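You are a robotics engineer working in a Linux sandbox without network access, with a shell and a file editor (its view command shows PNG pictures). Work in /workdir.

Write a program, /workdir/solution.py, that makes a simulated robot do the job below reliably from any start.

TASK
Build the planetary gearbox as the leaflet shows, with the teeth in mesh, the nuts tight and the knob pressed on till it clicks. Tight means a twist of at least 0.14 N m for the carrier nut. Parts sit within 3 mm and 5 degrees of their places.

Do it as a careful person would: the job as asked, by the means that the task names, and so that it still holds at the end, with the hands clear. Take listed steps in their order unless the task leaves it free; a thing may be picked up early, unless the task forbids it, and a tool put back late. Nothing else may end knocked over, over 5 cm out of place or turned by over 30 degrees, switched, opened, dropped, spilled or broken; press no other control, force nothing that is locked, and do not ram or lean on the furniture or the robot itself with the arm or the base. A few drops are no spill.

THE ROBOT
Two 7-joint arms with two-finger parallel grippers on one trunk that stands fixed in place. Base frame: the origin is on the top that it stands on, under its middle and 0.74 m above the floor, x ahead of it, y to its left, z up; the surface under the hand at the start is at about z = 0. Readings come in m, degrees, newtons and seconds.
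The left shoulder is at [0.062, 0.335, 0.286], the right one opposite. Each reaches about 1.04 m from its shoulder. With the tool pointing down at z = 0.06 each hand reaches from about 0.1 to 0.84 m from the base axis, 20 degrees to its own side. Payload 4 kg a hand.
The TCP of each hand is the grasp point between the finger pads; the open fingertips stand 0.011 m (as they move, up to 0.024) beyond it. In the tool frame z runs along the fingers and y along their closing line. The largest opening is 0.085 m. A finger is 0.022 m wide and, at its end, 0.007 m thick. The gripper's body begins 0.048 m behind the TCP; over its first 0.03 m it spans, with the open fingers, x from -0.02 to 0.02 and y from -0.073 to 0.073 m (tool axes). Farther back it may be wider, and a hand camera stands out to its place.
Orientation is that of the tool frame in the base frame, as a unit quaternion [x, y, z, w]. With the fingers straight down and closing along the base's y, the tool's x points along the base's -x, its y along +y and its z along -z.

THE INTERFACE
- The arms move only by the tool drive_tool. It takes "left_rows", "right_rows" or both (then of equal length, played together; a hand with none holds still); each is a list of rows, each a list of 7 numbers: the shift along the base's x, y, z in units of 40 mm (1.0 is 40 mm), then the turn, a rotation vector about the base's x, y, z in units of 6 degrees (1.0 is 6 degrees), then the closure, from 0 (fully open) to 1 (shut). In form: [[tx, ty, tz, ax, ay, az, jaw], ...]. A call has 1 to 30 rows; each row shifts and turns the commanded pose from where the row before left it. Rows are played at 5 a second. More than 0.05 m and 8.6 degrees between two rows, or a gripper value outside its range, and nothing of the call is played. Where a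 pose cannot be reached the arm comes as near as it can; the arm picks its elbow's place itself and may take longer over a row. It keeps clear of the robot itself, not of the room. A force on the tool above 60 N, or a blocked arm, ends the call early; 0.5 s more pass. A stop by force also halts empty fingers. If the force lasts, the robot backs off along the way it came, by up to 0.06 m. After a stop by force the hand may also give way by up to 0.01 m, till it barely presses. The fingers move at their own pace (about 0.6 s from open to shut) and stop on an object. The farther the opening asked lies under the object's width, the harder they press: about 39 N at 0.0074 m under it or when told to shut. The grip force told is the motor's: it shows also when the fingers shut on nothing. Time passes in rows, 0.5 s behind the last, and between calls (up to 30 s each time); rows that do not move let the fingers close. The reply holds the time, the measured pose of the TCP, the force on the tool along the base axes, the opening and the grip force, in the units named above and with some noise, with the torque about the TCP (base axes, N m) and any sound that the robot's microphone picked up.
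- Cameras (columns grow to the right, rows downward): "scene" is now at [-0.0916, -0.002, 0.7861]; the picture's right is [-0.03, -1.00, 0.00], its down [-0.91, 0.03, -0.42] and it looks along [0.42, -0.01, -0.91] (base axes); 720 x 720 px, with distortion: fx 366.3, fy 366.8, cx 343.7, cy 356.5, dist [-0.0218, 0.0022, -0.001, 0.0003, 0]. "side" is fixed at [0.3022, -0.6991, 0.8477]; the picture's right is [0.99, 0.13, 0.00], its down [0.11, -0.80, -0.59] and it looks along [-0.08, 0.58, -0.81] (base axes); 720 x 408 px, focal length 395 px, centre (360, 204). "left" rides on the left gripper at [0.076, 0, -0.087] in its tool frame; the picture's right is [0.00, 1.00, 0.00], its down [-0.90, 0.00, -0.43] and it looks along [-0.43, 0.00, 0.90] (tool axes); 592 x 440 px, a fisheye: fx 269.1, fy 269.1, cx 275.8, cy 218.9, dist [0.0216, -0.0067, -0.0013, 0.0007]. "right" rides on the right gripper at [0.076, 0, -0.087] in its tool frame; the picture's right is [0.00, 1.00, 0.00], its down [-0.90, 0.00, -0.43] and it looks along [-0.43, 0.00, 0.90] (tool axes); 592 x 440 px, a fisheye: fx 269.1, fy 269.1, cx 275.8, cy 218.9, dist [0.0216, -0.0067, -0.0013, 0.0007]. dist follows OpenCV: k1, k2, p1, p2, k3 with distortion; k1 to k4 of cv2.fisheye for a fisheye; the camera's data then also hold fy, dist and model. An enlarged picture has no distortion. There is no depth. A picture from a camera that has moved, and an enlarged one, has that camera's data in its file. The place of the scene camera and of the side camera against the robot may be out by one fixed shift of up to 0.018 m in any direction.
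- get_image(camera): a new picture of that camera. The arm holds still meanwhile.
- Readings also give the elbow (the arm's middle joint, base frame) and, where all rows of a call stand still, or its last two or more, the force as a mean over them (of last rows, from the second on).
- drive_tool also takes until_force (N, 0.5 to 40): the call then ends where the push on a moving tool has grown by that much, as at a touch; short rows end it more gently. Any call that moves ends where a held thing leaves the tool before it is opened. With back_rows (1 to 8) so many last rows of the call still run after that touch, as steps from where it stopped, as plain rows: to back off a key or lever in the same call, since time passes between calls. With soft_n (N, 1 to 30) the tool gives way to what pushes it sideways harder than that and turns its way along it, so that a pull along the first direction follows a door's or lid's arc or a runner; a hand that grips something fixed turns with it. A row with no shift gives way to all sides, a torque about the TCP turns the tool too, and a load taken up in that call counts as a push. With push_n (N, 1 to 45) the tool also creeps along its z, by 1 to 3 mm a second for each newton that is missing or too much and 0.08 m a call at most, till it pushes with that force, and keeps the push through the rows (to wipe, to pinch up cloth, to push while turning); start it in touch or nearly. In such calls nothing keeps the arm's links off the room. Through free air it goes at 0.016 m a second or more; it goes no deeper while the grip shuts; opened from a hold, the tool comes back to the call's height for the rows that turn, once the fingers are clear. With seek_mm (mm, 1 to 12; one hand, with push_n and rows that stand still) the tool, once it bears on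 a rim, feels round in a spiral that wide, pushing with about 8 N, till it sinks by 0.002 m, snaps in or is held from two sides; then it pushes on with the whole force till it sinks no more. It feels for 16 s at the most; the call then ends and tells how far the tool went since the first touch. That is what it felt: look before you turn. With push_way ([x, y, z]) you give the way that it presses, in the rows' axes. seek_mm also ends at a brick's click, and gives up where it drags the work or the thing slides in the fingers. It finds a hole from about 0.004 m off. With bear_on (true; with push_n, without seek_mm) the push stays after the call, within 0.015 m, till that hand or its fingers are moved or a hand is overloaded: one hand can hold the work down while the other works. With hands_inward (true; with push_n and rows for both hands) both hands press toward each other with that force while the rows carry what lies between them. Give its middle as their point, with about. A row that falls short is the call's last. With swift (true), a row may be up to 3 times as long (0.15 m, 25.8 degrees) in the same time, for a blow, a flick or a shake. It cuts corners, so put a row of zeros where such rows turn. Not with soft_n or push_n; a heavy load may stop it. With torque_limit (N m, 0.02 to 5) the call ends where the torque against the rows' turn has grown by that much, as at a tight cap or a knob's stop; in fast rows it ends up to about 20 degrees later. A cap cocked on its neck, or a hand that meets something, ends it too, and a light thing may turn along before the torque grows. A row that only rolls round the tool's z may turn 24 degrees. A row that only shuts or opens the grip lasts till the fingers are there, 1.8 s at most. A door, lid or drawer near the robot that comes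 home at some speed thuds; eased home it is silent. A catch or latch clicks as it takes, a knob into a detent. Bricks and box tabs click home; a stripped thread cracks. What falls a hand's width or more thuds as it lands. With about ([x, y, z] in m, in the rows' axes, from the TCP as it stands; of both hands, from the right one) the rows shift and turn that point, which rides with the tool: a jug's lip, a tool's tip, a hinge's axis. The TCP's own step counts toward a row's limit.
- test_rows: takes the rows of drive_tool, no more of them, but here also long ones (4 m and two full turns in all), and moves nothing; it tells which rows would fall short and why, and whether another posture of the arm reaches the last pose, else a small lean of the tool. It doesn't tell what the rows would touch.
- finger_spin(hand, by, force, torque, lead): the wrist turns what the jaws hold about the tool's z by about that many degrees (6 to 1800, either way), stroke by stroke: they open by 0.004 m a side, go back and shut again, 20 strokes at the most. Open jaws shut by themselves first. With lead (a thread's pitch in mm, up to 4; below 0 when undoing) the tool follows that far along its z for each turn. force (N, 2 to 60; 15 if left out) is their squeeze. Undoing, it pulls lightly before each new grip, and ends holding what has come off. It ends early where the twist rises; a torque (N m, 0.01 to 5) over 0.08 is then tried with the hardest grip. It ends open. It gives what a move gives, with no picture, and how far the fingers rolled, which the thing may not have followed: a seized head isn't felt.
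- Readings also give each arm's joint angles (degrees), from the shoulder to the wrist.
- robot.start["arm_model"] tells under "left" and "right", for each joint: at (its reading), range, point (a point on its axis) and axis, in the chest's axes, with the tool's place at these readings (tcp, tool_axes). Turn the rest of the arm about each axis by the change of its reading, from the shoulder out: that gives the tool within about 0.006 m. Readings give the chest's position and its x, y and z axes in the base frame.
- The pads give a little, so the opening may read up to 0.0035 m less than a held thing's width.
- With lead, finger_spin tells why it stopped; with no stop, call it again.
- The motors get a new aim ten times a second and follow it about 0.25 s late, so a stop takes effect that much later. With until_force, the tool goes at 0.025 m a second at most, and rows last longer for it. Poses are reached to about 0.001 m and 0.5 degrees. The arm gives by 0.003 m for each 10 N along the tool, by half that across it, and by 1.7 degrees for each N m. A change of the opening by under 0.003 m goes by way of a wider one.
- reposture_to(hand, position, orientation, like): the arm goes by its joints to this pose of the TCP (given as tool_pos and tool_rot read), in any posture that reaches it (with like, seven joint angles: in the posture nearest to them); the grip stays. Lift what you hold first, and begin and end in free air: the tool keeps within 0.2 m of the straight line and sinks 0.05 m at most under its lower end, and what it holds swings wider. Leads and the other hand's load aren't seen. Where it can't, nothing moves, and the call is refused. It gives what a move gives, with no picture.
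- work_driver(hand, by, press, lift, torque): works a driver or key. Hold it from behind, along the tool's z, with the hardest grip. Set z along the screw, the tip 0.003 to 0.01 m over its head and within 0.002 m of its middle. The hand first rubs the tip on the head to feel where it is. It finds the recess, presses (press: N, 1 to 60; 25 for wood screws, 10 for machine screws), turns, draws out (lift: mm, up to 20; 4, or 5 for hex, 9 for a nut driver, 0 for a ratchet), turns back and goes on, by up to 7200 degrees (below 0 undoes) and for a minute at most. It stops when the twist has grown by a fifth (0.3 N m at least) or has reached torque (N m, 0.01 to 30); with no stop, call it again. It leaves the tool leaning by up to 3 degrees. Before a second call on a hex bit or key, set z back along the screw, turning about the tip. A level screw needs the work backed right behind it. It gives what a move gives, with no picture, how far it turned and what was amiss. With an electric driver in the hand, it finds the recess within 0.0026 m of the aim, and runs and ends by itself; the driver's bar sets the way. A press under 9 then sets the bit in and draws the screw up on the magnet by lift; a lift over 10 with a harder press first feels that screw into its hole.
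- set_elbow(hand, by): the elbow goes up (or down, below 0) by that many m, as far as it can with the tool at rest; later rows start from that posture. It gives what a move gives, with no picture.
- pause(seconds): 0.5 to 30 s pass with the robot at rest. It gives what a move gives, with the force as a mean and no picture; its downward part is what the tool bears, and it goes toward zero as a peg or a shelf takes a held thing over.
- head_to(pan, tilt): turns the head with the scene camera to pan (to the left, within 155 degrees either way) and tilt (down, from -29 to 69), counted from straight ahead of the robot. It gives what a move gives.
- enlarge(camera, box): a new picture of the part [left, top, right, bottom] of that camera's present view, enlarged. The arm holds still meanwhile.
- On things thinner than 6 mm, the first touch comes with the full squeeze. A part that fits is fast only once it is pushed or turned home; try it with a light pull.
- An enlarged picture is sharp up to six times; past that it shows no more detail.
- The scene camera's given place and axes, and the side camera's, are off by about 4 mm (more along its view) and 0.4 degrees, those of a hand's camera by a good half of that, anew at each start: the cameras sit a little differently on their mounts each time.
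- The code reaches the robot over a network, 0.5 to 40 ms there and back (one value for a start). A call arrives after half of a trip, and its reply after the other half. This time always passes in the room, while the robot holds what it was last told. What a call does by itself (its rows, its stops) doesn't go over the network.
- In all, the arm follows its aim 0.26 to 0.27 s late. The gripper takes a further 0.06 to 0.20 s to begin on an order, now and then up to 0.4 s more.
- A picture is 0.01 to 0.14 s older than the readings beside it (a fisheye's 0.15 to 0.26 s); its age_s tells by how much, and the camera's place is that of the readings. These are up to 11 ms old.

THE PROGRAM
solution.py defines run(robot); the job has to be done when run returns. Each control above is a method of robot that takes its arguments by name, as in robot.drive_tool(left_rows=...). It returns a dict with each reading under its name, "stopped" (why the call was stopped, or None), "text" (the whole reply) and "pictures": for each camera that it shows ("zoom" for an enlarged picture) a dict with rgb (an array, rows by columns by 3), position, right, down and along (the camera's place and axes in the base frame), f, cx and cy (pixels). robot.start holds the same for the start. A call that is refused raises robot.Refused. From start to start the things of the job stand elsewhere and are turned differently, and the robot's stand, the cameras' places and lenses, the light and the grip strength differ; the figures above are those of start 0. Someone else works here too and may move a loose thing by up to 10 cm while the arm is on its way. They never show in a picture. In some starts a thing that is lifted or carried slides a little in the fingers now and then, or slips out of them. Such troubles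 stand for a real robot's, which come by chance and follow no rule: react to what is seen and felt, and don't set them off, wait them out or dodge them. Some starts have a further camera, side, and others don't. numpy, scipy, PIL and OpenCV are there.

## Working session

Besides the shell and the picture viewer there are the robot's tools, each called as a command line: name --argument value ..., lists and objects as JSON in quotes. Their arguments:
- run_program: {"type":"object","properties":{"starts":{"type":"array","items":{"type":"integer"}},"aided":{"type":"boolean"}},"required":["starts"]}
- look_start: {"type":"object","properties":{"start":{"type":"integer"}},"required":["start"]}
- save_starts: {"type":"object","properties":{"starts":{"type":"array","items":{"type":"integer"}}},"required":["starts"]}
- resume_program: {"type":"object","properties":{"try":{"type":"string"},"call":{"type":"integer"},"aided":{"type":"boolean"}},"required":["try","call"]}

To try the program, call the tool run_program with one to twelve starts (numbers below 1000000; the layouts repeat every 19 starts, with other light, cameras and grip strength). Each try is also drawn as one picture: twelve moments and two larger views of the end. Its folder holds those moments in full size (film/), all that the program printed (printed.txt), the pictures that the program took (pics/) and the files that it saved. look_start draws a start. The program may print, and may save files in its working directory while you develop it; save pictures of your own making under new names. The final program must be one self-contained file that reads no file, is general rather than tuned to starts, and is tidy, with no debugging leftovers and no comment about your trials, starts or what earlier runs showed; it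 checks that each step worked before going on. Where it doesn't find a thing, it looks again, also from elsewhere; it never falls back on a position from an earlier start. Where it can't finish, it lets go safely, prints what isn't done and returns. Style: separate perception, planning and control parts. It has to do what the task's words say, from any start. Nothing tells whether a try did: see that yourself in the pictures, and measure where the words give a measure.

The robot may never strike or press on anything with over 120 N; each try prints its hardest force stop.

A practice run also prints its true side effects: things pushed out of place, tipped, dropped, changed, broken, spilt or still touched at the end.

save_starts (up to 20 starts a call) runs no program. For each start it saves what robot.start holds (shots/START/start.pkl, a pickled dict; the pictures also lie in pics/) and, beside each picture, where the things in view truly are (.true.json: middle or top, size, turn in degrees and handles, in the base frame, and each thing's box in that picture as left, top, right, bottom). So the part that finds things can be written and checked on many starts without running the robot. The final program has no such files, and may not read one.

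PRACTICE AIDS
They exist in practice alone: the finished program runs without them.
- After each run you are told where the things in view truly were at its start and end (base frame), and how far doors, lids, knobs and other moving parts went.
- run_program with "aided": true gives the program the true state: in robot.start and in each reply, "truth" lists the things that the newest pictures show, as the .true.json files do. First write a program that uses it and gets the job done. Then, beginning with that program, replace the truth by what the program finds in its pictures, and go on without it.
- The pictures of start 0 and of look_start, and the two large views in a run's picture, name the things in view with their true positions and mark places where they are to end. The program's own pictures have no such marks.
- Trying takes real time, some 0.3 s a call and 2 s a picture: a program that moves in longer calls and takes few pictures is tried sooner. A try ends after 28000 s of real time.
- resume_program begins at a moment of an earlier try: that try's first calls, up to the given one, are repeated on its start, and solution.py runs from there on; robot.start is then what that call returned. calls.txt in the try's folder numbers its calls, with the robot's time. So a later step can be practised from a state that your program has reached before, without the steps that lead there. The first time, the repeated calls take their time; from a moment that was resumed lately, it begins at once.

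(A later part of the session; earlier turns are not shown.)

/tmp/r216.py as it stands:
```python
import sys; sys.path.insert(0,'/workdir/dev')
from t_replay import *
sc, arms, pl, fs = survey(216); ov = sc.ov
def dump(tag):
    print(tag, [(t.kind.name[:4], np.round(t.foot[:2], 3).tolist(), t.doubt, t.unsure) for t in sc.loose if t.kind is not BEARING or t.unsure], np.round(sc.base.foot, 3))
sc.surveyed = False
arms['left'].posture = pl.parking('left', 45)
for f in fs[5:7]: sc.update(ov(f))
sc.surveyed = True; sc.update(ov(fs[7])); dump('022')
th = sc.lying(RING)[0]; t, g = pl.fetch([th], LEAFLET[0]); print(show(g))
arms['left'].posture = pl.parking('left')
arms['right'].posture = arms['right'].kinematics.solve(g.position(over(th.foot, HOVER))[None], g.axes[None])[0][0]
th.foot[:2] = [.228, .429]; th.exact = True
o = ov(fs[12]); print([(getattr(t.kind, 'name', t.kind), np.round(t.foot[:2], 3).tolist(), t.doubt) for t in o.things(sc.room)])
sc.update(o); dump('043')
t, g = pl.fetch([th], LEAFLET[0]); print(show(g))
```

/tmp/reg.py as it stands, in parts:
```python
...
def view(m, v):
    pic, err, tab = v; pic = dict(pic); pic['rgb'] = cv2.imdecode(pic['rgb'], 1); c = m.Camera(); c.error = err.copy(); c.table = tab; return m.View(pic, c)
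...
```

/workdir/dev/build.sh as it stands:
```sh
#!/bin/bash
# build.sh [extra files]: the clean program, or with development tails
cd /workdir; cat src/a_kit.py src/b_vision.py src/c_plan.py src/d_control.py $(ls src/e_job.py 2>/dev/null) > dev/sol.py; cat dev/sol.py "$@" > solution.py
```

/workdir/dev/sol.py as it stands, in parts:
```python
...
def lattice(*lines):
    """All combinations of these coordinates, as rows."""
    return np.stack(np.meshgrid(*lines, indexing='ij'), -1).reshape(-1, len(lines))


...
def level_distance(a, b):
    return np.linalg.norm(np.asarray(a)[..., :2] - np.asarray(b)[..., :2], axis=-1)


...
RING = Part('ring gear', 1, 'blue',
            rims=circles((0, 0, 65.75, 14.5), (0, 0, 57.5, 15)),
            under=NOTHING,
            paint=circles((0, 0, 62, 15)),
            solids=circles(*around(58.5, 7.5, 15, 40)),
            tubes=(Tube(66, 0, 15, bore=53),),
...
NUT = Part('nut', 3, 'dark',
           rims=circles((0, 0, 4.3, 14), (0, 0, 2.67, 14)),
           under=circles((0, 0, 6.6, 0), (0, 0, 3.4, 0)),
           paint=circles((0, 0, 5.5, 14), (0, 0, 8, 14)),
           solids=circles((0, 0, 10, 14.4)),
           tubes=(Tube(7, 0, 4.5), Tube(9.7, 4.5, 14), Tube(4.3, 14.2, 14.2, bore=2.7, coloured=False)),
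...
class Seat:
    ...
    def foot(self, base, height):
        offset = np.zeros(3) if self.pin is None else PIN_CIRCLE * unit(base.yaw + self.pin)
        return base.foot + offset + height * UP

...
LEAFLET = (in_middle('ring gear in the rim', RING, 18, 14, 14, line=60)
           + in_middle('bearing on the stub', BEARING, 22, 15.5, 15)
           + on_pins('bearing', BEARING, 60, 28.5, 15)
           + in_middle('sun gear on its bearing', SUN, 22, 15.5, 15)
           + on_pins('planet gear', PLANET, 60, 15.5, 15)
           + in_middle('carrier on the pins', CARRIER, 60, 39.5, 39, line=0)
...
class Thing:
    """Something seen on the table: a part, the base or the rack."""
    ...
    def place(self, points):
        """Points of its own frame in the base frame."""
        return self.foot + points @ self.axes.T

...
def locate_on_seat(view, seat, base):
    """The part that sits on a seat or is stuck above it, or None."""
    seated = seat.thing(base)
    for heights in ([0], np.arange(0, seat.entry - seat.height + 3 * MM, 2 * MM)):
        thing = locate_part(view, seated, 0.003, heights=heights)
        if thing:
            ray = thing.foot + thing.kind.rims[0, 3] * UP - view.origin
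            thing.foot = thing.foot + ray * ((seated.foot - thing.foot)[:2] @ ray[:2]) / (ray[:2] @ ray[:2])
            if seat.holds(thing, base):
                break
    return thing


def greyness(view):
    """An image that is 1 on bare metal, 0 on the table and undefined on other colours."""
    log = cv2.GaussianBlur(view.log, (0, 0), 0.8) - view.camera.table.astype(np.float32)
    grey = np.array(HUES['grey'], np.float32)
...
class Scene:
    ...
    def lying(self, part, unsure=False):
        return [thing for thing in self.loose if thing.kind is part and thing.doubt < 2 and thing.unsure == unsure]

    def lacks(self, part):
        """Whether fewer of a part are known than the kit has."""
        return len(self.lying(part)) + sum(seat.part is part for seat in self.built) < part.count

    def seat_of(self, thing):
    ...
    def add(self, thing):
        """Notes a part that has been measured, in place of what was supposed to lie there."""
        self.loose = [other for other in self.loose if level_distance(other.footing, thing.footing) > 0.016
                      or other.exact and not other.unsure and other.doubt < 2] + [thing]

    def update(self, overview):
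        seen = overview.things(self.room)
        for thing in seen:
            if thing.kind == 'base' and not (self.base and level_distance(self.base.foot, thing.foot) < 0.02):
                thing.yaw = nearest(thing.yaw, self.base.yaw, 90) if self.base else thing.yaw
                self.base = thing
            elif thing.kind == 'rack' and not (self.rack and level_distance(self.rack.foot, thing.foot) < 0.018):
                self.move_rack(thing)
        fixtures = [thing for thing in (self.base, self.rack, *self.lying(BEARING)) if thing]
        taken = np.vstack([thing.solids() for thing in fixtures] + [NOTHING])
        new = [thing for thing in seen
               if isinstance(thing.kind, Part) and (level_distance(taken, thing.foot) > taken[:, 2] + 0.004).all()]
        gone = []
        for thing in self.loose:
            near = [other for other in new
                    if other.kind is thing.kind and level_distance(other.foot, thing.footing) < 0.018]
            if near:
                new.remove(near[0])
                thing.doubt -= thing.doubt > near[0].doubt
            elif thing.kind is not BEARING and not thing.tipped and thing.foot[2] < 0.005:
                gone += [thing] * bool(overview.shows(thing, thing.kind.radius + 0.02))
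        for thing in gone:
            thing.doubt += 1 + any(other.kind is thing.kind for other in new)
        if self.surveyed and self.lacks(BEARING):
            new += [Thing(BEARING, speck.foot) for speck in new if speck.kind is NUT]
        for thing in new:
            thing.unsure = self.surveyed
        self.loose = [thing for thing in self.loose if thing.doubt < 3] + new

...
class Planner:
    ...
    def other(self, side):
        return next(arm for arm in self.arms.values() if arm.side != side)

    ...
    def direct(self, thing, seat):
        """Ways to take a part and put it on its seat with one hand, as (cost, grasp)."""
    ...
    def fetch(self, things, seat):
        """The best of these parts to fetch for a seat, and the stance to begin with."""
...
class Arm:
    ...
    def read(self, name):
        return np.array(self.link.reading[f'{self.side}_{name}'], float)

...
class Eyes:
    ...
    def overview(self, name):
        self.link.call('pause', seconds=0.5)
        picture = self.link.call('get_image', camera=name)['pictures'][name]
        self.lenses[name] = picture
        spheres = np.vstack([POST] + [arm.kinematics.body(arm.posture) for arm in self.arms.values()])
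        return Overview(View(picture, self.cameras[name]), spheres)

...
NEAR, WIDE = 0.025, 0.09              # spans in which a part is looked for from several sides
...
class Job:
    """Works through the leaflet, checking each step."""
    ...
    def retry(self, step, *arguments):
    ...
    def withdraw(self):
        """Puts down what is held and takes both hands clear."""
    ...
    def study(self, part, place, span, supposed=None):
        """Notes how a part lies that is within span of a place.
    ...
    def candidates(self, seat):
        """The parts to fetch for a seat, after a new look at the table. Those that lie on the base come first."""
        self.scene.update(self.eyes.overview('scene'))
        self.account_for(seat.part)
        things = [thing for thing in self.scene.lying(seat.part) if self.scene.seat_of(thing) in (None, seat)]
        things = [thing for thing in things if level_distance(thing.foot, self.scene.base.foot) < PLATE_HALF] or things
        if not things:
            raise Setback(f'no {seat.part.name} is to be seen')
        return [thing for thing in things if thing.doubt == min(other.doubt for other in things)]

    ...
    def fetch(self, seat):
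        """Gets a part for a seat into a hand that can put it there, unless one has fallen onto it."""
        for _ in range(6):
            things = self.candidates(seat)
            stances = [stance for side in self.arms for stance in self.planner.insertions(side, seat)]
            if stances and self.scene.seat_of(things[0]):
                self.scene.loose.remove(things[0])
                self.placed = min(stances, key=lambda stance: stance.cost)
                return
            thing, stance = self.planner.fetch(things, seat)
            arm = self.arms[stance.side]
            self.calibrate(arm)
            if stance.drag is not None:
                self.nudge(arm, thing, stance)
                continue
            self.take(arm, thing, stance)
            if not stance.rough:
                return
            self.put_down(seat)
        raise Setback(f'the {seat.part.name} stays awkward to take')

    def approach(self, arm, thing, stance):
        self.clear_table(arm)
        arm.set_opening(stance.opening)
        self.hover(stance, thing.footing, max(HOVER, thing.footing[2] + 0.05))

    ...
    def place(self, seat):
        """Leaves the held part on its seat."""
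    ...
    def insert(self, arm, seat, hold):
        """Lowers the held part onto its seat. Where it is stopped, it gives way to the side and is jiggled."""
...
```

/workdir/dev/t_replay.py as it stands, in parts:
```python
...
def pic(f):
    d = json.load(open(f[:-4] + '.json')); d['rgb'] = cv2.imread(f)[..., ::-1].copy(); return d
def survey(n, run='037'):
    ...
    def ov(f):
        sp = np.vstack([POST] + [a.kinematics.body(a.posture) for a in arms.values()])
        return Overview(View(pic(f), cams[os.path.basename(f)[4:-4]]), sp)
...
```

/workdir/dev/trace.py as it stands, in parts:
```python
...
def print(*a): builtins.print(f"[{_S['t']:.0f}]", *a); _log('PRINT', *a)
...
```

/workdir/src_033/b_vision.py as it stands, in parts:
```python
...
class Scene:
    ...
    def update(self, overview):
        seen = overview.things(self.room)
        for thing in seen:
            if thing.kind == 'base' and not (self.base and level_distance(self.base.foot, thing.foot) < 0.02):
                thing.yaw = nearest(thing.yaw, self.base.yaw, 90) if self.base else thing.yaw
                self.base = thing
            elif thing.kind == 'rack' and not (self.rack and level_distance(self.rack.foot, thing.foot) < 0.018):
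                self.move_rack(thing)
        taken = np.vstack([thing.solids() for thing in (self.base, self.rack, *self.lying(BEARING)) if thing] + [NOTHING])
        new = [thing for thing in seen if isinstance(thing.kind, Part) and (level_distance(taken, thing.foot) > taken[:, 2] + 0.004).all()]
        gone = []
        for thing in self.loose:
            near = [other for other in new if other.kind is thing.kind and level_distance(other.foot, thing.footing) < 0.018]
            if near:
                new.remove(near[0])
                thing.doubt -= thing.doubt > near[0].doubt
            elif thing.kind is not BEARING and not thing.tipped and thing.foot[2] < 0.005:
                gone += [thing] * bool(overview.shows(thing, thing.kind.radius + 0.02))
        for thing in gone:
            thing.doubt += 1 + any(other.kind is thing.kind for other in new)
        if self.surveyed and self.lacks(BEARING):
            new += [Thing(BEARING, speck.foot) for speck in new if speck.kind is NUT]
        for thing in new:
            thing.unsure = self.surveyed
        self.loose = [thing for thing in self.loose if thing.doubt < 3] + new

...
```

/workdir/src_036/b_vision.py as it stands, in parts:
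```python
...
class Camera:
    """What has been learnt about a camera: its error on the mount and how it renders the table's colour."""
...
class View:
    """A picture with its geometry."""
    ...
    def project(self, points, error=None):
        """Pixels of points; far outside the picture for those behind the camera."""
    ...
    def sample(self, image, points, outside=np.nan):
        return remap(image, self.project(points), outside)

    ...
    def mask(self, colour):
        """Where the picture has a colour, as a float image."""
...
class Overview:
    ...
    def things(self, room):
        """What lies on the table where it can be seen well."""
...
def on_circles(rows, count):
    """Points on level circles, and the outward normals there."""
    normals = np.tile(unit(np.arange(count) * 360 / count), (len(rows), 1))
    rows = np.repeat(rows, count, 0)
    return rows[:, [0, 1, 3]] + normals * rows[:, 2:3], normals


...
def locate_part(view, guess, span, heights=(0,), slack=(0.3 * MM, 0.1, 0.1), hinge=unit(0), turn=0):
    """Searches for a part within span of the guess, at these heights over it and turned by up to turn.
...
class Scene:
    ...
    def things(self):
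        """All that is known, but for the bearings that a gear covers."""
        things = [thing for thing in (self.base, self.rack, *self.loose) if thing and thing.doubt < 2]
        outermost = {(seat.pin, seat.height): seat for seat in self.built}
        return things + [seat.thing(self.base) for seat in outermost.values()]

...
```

View /workdir/pics/s.png

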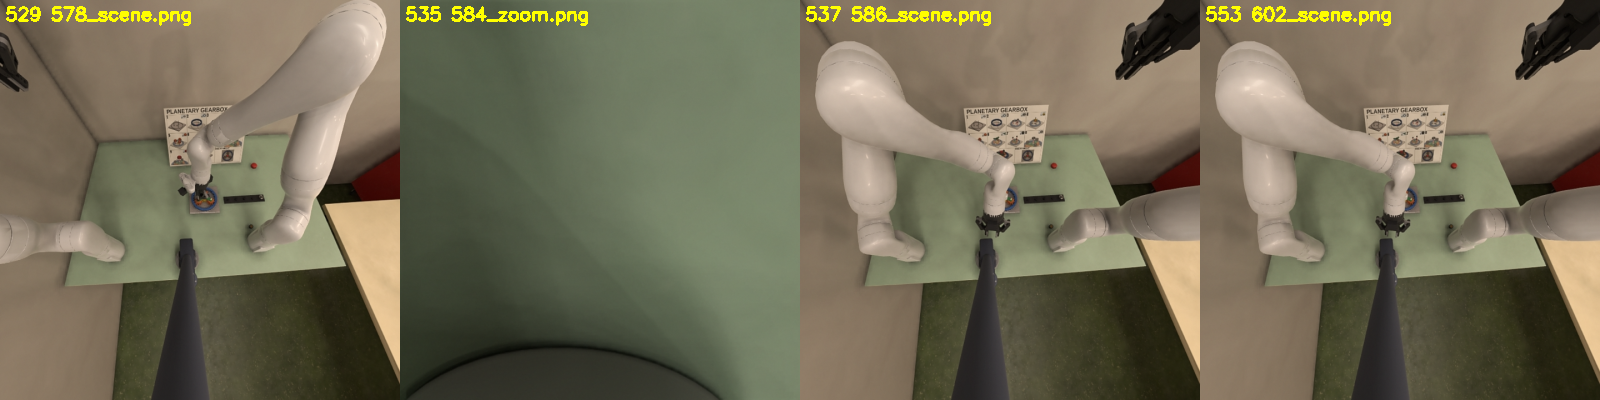

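```bash
cd /workdir/dev; cut -c1-200 /tmp/a.txt | tail -22; cat > /tmp/r213b.py <<'EOF'
import sys; sys.path.insert(0,'/workdir/dev')
from t_replay import *
sc, arms, pl, fs = survey(213); ov = sc.ov
cam = Camera(); 
P='/workdir/runs/037_start213/pics/'
for f in fs[:5]:
    o = ov(f); print(os.path.basename(f), [(getattr(t.kind, 'name', t.kind), np.round(t.foot[:2], 3).tolist(), t.doubt) for t in o.things(sc.room) if t.kind is NUT], flush=True)
    if 'left' in f: cam = o.view.camera
p = pic(P + '584_zoom.png'); v = View(p, cam); print(p['position'], p['along'], p['rgb'].shape)
g = lattice(np.arange(-.05,.3,.002), np.arange(-.2,.2,.002), [0.007]); px = v.project(g)
c = g[np.linalg.norm(px - np.array(p['rgb'].shape[1::-1]) / 2, axis=1).argmin()]; print('centre', c)
import t_survey
R0 = locate_part.__globals__['refine_part']
def rp(view, thing, slack, hinge):
    t, s = R0(view, thing, slack, hinge); print('support', s, np.round(t.foot, 4), 'painted', view.sample(view.mask('dark'), t.place(on_circles(NUT.paint, 24)[0]), 0).mean()); return t, s
locate_part.__globals__['refine_part'] = rp
for d in ([0,0,0],[.003,0,0],[-.003,0,0],[0,.003,0],[0,-.003,0]): print(locate_part(v, Thing(NUT, c * [1,1,0] + d), 0.022) is not None)
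EOF
timeout 100 python /tmp/r213b.py 2>&1 | cut -c1-400; sed -n 98,146p ../src/b_vision.py; sed -n 379,423p ../src/b_vision.py;  awk '{printf "%s ", substr($4,1,3)}' ../runs/037_start213/calls.txt | grep -o "rep pau enl rep pau enl rep pau enl" | wc -l
```

```text
191_scene.png [('nut', [0.13, -0.31], 1)]
226_scene.png [('nut', [0.13, -0.31], 1)]
257_scene.png [('nut', [0.13, -0.31], 1)]
292_scene.png [('nut', [0.13, -0.31], 1)]
331_scene.png [('nut', [0.13, -0.31], 1)]
352_scene.png [('nut', [0.13, -0.31], 1)]
419_scene.png [('nut', [0.13, -0.31], 1)]
453_scene.png [('nut', [0.13, -0.31], 1)]
507_scene.png [('nut', [0.13, -0.31], 1)]
524_scene.png [('nut', [0.13, -0.31], 1)]
578_scene.png [('nut', [0.13, -0.31], 1)]
586_scene.png [('nut', [0.13, -0.31], 1)]
588_scene.png [('nut', [0.13, -0.31], 1)]
590_scene.png [('nut', [0.13, -0.31], 1)]
592_scene.png [('nut', [0.13, -0.31], 1)]
594_scene.png [('nut', [0.13, -0.31], 1)]
596_scene.png [('nut', [0.13, -0.31], 1)]
598_scene.png [('nut', [0.13, -0.31], 1)]
600_scene.png [('nut', [0.13, -0.31], 1)]
602_scene.png [('nut', [0.13, -0.31], 1)]
578_scene.png [-0.0895, -0.0046, 0.7878]
584_zoom.png [0.1961, -0.0439, 0.17]
002_scene.png [('nut', [0.13, -0.31], 1), ('nut', [0.265, -0.473], 0), ('nut', [0.313, -0.483], 0)]
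008_left.png [('nut', [0.13, -0.313], 1)]
010_right.png [('nut', [0.13, -0.313], 1), ('nut', [0.268, -0.475], 0), ('nut', [0.315, -0.483], 0)]
012_scene.png [('nut', [0.13, -0.31], 1), ('nut', [0.265, -0.473], 0), ('nut', [0.313, -0.483], 0)]
014_scene.png [('nut', [0.13, -0.31], 1), ('nut', [0.265, -0.473], 0), ('nut', [0.313, -0.483], 0)]
[0.1961, -0.0439, 0.17] [-0.7029, 0.1252, -0.7001] (592, 592, 3)
centre [ 0.088 -0.024  0.007]
support 0.35 [ 0.0667 -0.0056  0.    ] painted 0.85221356
True
support 0.35 [ 0.0696 -0.0025 -0.    ] painted 0.8958333
True
support 0.3333333333333333 [ 0.0632 -0.0027  0.    ] painted 1.0
True
support 0.21666666666666667 [ 0.0662 -0.0059  0.    ] painted 0.87434894
False
support 0.3333333333333333 [ 0.0667 -0.0055  0.    ] painted 0.86002606
True
    def learn_table_colour(self, points):
        """Takes the commonest light colour at these points for the table's."""
        log = self.sample(self.log, points).reshape(-1, 3)
        log = log[log[:, 1] > 4.2]
        if len(log) < 300:
            raise Setback('the table is not in view')
        hue = chroma(log)
        alike = np.linalg.norm(hue[::len(hue) // 200, None] - hue, axis=-1) < 0.04
        self.camera.table = np.median(log[alike[alike.sum(1).argmax()]], 0)

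    def labels(self, log, light):
        """The colour class of each log colour, where the bare table has this log brightness."""
        hue = chroma(log - self.camera.table)
        shade = log.max(-1) - light
        nearest_hue = np.stack([np.linalg.norm(hue - h, axis=-1) for h in HUES.values()]).argmin(0)
        dull = (nearest_hue <= LABELS['grey']) | (shade < -1.5)
        cases = {'unseen': np.isnan(shade), 'grey': log.min(-1) > GLARE, 'dark': dull & (shade < -0.62)}
        return np.select(list(cases.values()), [LABELS[name] for name in cases], nearest_hue).astype(np.uint8)

    def mask(self, colour):
        """Where the picture has a colour, as a float image."""
        if colour == 'dark':
            return (self.log.max(-1) < self.bright - 0.55).astype(np.float32)
        way = np.subtract(HUES[colour], HUES['grey'])
        hue = chroma(self.log - self.camera.table) - HUES['grey']
        depth = hue @ way / np.linalg.norm(way)
        least = np.maximum(0.42 if colour == 'green' else 0.28, 0.87 * np.linalg.norm(hue, axis=-1))
        return (depth > least).astype(np.float32)

    def likeness(self, part, near):
        """Where the picture looks like the coloured faces of a part near some point, from 0 to 1."""
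        if part.colour != 'dark':
            return self.mask(part.colour)
        light = self.log.max(-1)
        dull = np.linalg.norm(chroma(self.log - self.camera.table) - HUES['grey'], axis=-1) < 0.25
        if part is BEARING:
            seal = cv2.getStructuringElement(cv2.MORPH_ELLIPSE, (int(4.5 * MM * self.scale(near)) | 1,) * 2)
            return (dull & (cv2.morphologyEx(light, cv2.MORPH_BLACKHAT, seal) > 0.35)).astype(np.float32)
        return (dull * np.clip((self.bright - 0.2 - light) / 0.7, 0, 1)).astype(np.float32)


# ======================================================================
# Perception: the table from afar
# ======================================================================

CELL = 2.5 * MM
MAP = np.stack(np.meshgrid(np.arange(-0.5, 1.0, CELL), np.arange(-1.0, 1.0, CELL), [0.008], indexing='ij'), -1)[:, :, 0]
AHEAD = np.s_[240:380:2, 260:540:2]

def find_edges(view, image, points, normals, span, falling=False):
    """Looks along each normal for the clearest edge. Gives its pixel, the normal in pixels per m, and its strength."""
    steps = np.linspace(-span, span, 33)
    profile = view.sample(image, points[:, None] + steps[:, None] * normals[:, None])
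    slope = gaussian_filter1d(profile, 1.3, axis=1, order=1, mode='nearest')
    strength = np.nan_to_num(-slope if falling else np.linalg.norm(slope, axis=-1))
    k = (strength * (1 - 0.5 * (steps / span)**2))[:, 1:-1].argmax(1) + 1
    a, b, c = (strength[np.arange(len(k)), k + d] for d in (-1, 0, 1))
    offset = steps[k] + (steps[1] - steps[0]) * np.clip(0.5 * (a - c) / np.minimum(a - 2 * b + c, -1e-9), -1, 1)
    run = view.project(points + np.cross(UP, normals) * MM) - view.project(points)
    across = run[:, ::-1] * [1, -1] / (np.linalg.norm(run, axis=1, keepdims=True) + 1e-9)
    pixels = view.project(points + offset[:, None] * normals)
    return pixels, across / view.scale(points.mean(0)), b * (b >= np.maximum(a, c))


def refine_part(view, thing, slack, hinge):
    """Fits a part's rims to the picture. Gives the part and the share of the rims that found their edge.

    slack holds how far it may lie from the guess: along z (m), and turned about the hinge and across it (degrees).
    """
    points, normals = on_circles(thing.kind.rims, 60)
    top = UP * thing.kind.rims[0, 3]
    priors = np.array([0.01, 0.01, slack[0], slack[1], slack[2], 10 if thing.kind.period else 0.001])

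    def posed(x):
        x = x * priors
        lean = Rotation.from_rotvec(x[3] * hinge + x[4] * np.cross(UP, hinge), degrees=True).as_matrix() @ thing.lean
        return Thing(thing.kind, thing.foot + x[:3] + (thing.lean - lean) @ top, thing.yaw + x[5], True, lean)

    x = np.zeros(6)
    wide = 2.5 if thing.kind is RING else 1
    for span in np.array([1.1, 0.8, 0.6]) * MM * wide:
        now = posed(x)
        pixels, across, strength = find_edges(view, view.log, now.place(points), now.place(normals) - now.foot, span)
        seen = strength > 0.12 * span / MM / 16

        def misfit(x):
            return ((view.project(posed(x).place(points)) - pixels) * across).sum(1)[seen] / (0.15 * MM * wide)

        def robust(x):
            e = misfit(x)
            return np.concatenate([0.4 * np.sign(e) * np.sqrt(np.log1p(e * e)), x])

        x = least_squares(robust, x, diff_step=1e-4, x_scale=0.1, max_nfev=25).x
    return posed(x), (abs(misfit(x)) < 1.5).sum() / len(points)
2
```

```bash
cd /workdir; cat dev/ed.py; cat dev/cap.py; cat > dev/e13.py <<'EOF'
def sub(f, a, b):
    s = open(f).read(); assert s.count(a) == 1, (f, a, s.count(a)); open(f, 'w').write(s.replace(a, b))
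V, J = '/workdir/src/b_vision.py', '/workdir/src/e_job.py'
sub(V, '''    def lacks(self, part):
        """Whether fewer of a part are known than the kit has."""
        return len(self.lying(part)) + sum(seat.part is part for seat in self.built) < part.count
''', '''    def surplus(self, part):
        """How many more of a part are known than the kit has."""
        return len(self.lying(part)) + sum(seat.part is part for seat in self.built) - part.count

    def lacks(self, part):
        return self.surplus(part) < 0

    def suspects(self, things):
        """What seems to lie close beside these parts, but may not be there."""
        return [other for other in self.loose
                if other not in things and other.doubt < 2 and (other.unsure or self.surplus(other.kind) > 0)
                and any(level_distance(other.footing, thing.footing) < other.kind.radius + thing.kind.radius + 0.05
                        for thing in things)]
''')
sub(V, '''in place of what was supposed to lie there."""
''', '''in place of what was supposed to lie there."""
        if thing.kind.count == 1 and not thing.unsure:
            self.loose = [other for other in self.loose if other.kind is not thing.kind]
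''')
sub(V, '''            near = [other for other in new
                    if other.kind is thing.kind and level_distance(other.foot, thing.footing) < 0.018]
''', '''            near = [other for other in new if other.kind is thing.kind
                    and level_distance(other.foot, thing.footing) < max(0.018, other.doubt * thing.kind.radius)]
''')
sub(J, '''                if thing:
                    scene.loose.remove(thing)
                    self.study(part, thing.footing, NEAR, thing)
                else:
                    looks.pop(0)()
''', '''                if thing:
                    self.verify(thing)
                else:
                    looks.pop(0)()

    def verify(self, thing):
        """Replaces a supposed part by what a close look finds in its place."""
        if thing in self.scene.loose:
            self.scene.loose.remove(thing)
            self.study(thing.kind, thing.footing, NEAR, thing)
''')
sub(J, '''        """The parts to fetch for a seat, after a new look at the table. Those that lie on the base come first."""
        self.scene.update(self.eyes.overview('scene'))
''', '''        """The parts to fetch for a seat. Those that lie on the base come first."""
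''')
sub(J, '''        for _ in range(6):
            things = self.candidates(seat)
''', '''        for _ in range(6):
            self.scene.update(self.eyes.overview('scene'))
            things = self.candidates(seat)
''')
sub(J, '''            thing, stance = self.planner.fetch(things, seat)
''', '''            thing, stance = self.choose(things, seat)
''')
sub(J, '''    def approach(self, arm, thing, stance):
''', '''    def choose(self, things, seat):
        """The part to fetch and the stance to begin with. What seems in the way or out of reach is looked at again."""
        suspects = self.scene.suspects(things)
        if suspects and not any(self.planner.direct(thing, seat) for thing in things if not thing.tipped):
            for suspect in suspects:
                with suppress(Setback):
                    self.verify(suspect)
            things = self.candidates(seat)
        try:
            return self.planner.fetch(things, seat)
        except Setback:
            for thing in things:
                thing.unsure = True
            raise

    def approach(self, arm, thing, stance):
''')
EOF
python dev/e13.py && cat > /tmp/tail.py <<'EOF'

_CAP[0] = 480
def run(robot):
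    job = Job(robot); job.retry(job.survey); sc = job.scene
    def dump(tag): print(tag, [(t.kind.name[:4], np.round(t.foot[:2], 3).tolist(), t.doubt, t.unsure) for t in sc.loose if t.kind in (RING, NUT)])
    dump('survey')
    try:
        if sc.base.foot[1] > 0:
            ring = sc.lying(RING)[0]
            sc.loose.append(Thing(RING, ring.foot + [0, -0.02, 0], doubt=1, unsure=True))
            job.retry(job.build, LEAFLET[0])
        else:
            sc.loose = [t for t in sc.loose if t.kind is not NUT or t.foot[1] > -0.4]
            object.__setattr__(NUT, 'count', 1)
            if len(sc.lying(NUT)) == 1: sc.loose.append(Thing(NUT, np.array([0.066, -0.005, 0]), exact=True))
            job.retry(job.fetch, LEAFLET[12])
            print('holding', job.grasp.part.name, job.grasp.rough)
    except Setback as e: print('gave up', e)
    dump('end'); job.withdraw()
EOF
dev/build.sh dev/trace.py dev/cap.py /tmp/tail.py; awk 'length>120' dev/sol.py | wc -l; grep -n "def run\|^run\|_run" dev/trace.py dev/cap.py; cd dev; timeout 100 python /tmp/r216.py 2>&1 | tail -2 | cut -c1-500
```

```text
K,V,P,C,J=('/workdir/src/'+n for n in ('a_kit.py','b_vision.py','c_plan.py','d_control.py','e_job.py'))
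def sub(path, old, new):
    s = open(path).read(); assert s.count(old) == 1, (s.count(old), path, old[:70]); open(path, 'w').write(s.replace(old, new))
def between(path, first, last, new):
    s = open(path).read(); assert s.count(first) == 1, (s.count(first), first); i = s.index(first); j = s.index(last, i + 1) if last else len(s)
    open(path, 'w').write(s[:i] + new + s[j:])

# ---- wall-clock cap
_T0 = time.time(); _CAP = [1000]
Job.late = property(lambda j: j.deadline != np.inf and (j.link.reading['t'] > j.deadline or time.time() - _T0 > _CAP[0]))
_cand0 = Job.candidates
def _cand(self, seat):
    if self.late: raise Setback('cap')
    return _cand0(self, seat)
Job.candidates = _cand
0
dev/trace.py:83:_run0 = run
dev/trace.py:84:def run(robot):
dev/trace.py:86:    try: _run0(robot)
043 [('ring', [0.228, 0.429], 0, False), ('sun ', [0.348, 0.407], 0, False), ('plan', [0.416, 0.154], 0, False), ('plan', [0.456, 0.395], 0, False), ('carr', [0.439, 0.049], 0, False), ('knob', [0.375, -0.061], 0, False), ('nut', [0.218, 0.055], 0, False), ('nut', [0.37, 0.085], 0, False), ('nut', [0.478, -0.105], 0, False), ('plan', [0.124, 0.557], 0, False)] [0.279 0.205 0.   ]
right f60 t10 s1 roughTrue dragNone cost3.9 risk2.5
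```

```bash
cd /workdir; dev/build.sh dev/cap.py /tmp/tail.py dev/trace.py; head -12 dev/trace.py | cut -c1-150; sed -i 's/^# ---- wall-clock cap/import time/' dev/cap.py; dev/build.sh dev/cap.py /tmp/tail.py dev/trace.py; python -c "exec(open('solution.py').read()); print('ok')"; rm -f log.txt
```

```text
# ---- development trace
import pickle, time, os, traceback, builtins
np.set_printoptions(suppress=True, linewidth=200)
_LOG = open('log.txt', 'w'); _S = {'n': 0, 'pic': 0, 't': 0, 'truth': None}
def _log(*a): builtins.print(*a, file=_LOG, flush=True)
def print(*a): builtins.print(f"[{_S['t']:.0f}]", *a); _log('PRINT', *a)
def _mm(v, d=1): return np.round(np.asarray(v, float) * 1000, d).tolist()
def _nm(k): return k if isinstance(k, str) else k.name
_call0 = Link.call
def _call(self, control, **a):
[0] ok
```

run_program --starts '[216,213]' --aided true

```text
start 216: the program ran to its end; ended at 220 s after 108 calls; force stops 0; side effects: none; picture: runs/039_start216/film.png
truly, at the start (base frame, m): gearbox base middle [0.282, 0.208, 0.03], turned -91.0 degrees; ring gear middle [0.228, 0.429, 0.008], turned -88.0 degrees; ball bearing middle [0.285, 0.045, 0.016], turned -94.0 degrees; ball bearing middle [0.283, 0.002, 0.016], turned -94.0 degrees; ball bearing middle [0.28, -0.042, 0.016], turned -94.0 degrees; ball bearing middle [0.277, -0.086, 0.016], turned -94.0 degrees; ball bearing middle [0.274, -0.13, 0.016], turned -94.0 degrees; sun gear middle [0.35, 0.408, 0.024], turned -65.0 degrees; planet gear middle [0.456, 0.396, 0.011], turned -13.0 degrees; planet gear middle [0.125, 0.558, 0.011], turned 95.0 degrees; planet gear middle [0.416, 0.157, 0.011], turned 44.0 degrees; planet carrier middle [0.448, 0.051, 0.006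], turned -92.0 degrees; carrier nut middle [0.37, 0.088, 0.007], turned -24.0 degrees; carrier nut middle [0.22, 0.058, 0.007], turned -166.0 degrees; carrier nut middle [0.478, -0.101, 0.007], turned -175.0 degrees; drive knob middle [0.376, -0.055, 0.009], turned 156.0 degrees
truly, at the end (base frame, m): gearbox base middle [0.282, 0.208, 0.03], turned -91.0 degrees; ring gear middle [0.282, 0.209, 0.022], turned -20.0 degrees; ball bearing middle [0.285, 0.045, 0.016], turned -94.0 degrees; ball bearing middle [0.283, 0.002, 0.016], turned -94.0 degrees; ball bearing middle [0.28, -0.042, 0.016], turned -94.0 degrees; ball bearing middle [0.277, -0.086, 0.016], turned -94.0 degrees; ball bearing middle [0.274, -0.13, 0.016], turned -94.0 degrees; sun gear middle [0.35, 0.408, 0.024], turned -65.0 degrees; planet gear middle [0.456, 0.396, 0.011], turned -13.0 degrees; planet gear middle [0.125, 0.558, 0.011], turned 95.0 degrees; planet gear middle [0.416, 0.157, 0.011], turned 44.0 degrees; planet carrier middle [0.448, 0.051, 0.006], turned -92.0 degrees; carrier nut middle [0.37, 0.088, 0.007], turned -24.0 degrees; carrier nut middle [0.22, 0.058, 0.007], turned -166.0 degrees; carrier nut middle [0.478, -0.101, 0.007], turned -175.0 degrees; drive knob middle [0.376, -0.055, 0.009], turned 156.0 degrees
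[31] survey [('ring', [0.225, 0.429], 0, False), ('nut', [0.218, 0.055], 0, False), ('nut', [0.37, 0.085], 0, False), ('nut', [0.478, -0.105], 0, False)]
[111] Trying again: the ring gear needs another grasp
[215] end [('nut', [0.218, 0.055], 0, False), ('nut', [0.37, 0.085], 0, False), ('nut', [0.478, -0.105], 0, False)]
wall 178 cpu 21 MB 399

start 213: the program ran to its end; ended at 129 s after 59 calls; force stops 0; side effects: none; picture: runs/039_start213/film.png
truly, at the start (base frame, m): gearbox base middle [0.292, -0.102, 0.03], turned -92.0 degrees; ring gear middle [0.205, 0.093, 0.008], turned -145.0 degrees; ball bearing middle [0.285, -0.227, 0.016], turned -90.0 degrees; ball bearing middle [0.285, -0.271, 0.016], turned -90.0 degrees; ball bearing middle [0.285, -0.315, 0.016], turned -90.0 degrees; ball bearing middle [0.285, -0.359, 0.016], turned -90.0 degrees; ball bearing middle [0.285, -0.403, 0.016], turned -90.0 degrees; sun gear middle [0.376, 0.151, 0.024], turned -140.0 degrees; planet gear middle [0.444, 0.257, 0.011], turned 18.0 degrees; planet gear middle [0.181, 0.313, 0.011], turned -53.0 degrees; planet gear middle [0.439, 0.013, 0.011], turned -174.0 degrees; planet carrier middle [0.434, -0.259, 0.006], turned -159.0 degrees; carrier nut middle [0.316, -0.485, 0.007], turned 110.0 degrees; carrier nut middle [0.133, -0.316, 0.007], turned -178.0 degrees; carrier nut middle [0.268, -0.477, 0.007], turned -72.0 degrees; drive knob middle [0.494, -0.417, 0.009], turned -152.0 degrees
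truly, at the end (base frame, m): gearbox base middle [0.292, -0.102, 0.03], turned -92.0 degrees; ring gear middle [0.205, 0.093, 0.008], turned -145.0 degrees; ball bearing middle [0.285, -0.227, 0.016], turned -90.0 degrees; ball bearing middle [0.285, -0.271, 0.016], turned -90.0 degrees; ball bearing middle [0.285, -0.315, 0.016], turned -90.0 degrees; ball bearing middle [0.285, -0.359, 0.016], turned -90.0 degrees; ball bearing middle [0.285, -0.403, 0.016], turned -90.0 degrees; sun gear middle [0.376, 0.151, 0.024], turned -140.0 degrees; planet gear middle [0.444, 0.257, 0.011], turned 18.0 degrees; planet gear middle [0.181, 0.313, 0.011], turned -53.0 degrees; planet gear middle [0.439, 0.013, 0.011], turned -174.0 degrees; planet carrier middle [0.434, -0.259, 0.006], turned -159.0 degrees; carrier nut middle [0.316, -0.485, 0.007], turned 110.0 degrees; carrier nut middle [0.369, 0.05, 0.007], turned 135.0 degrees; carrier nut middle [0.268, -0.477, 0.007], turned -72.0 degrees; drive knob middle [0.494, -0.417, 0.009], turned -152.0 degrees
[24] survey [('ring', [0.203, 0.094], 0, False), ('nut', [0.13, -0.313], 1, False), ('nut', [0.268, -0.475], 0, False), ('nut', [0.315, -0.483], 0, False)]
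[25] Trying again: neither hand can get at the nut
[113] holding nut False
[113] end [('ring', [0.203, 0.094], 0, False), ('nut', [0.066, -0.005], 0, True), ('nut', [0.265, -0.473], 0, True), ('nut', [0.313, -0.483], 0, True)]
wall 112 cpu 25 MB 503
```

```bash
cd /workdir; dev/build.sh; cp -r src src_040; cmp solution.py dev/sol.py && python -c "exec(open('solution.py').read()); print('ok')"; grep -nE "open\(|pickle|truth|_CAP" solution.py | head; awk 'length>120' solution.py | wc -l; md5sum solution.py
```

```text
ok
0
38044d4622aa44be3ad15e6f45a7007f  solution.py
```

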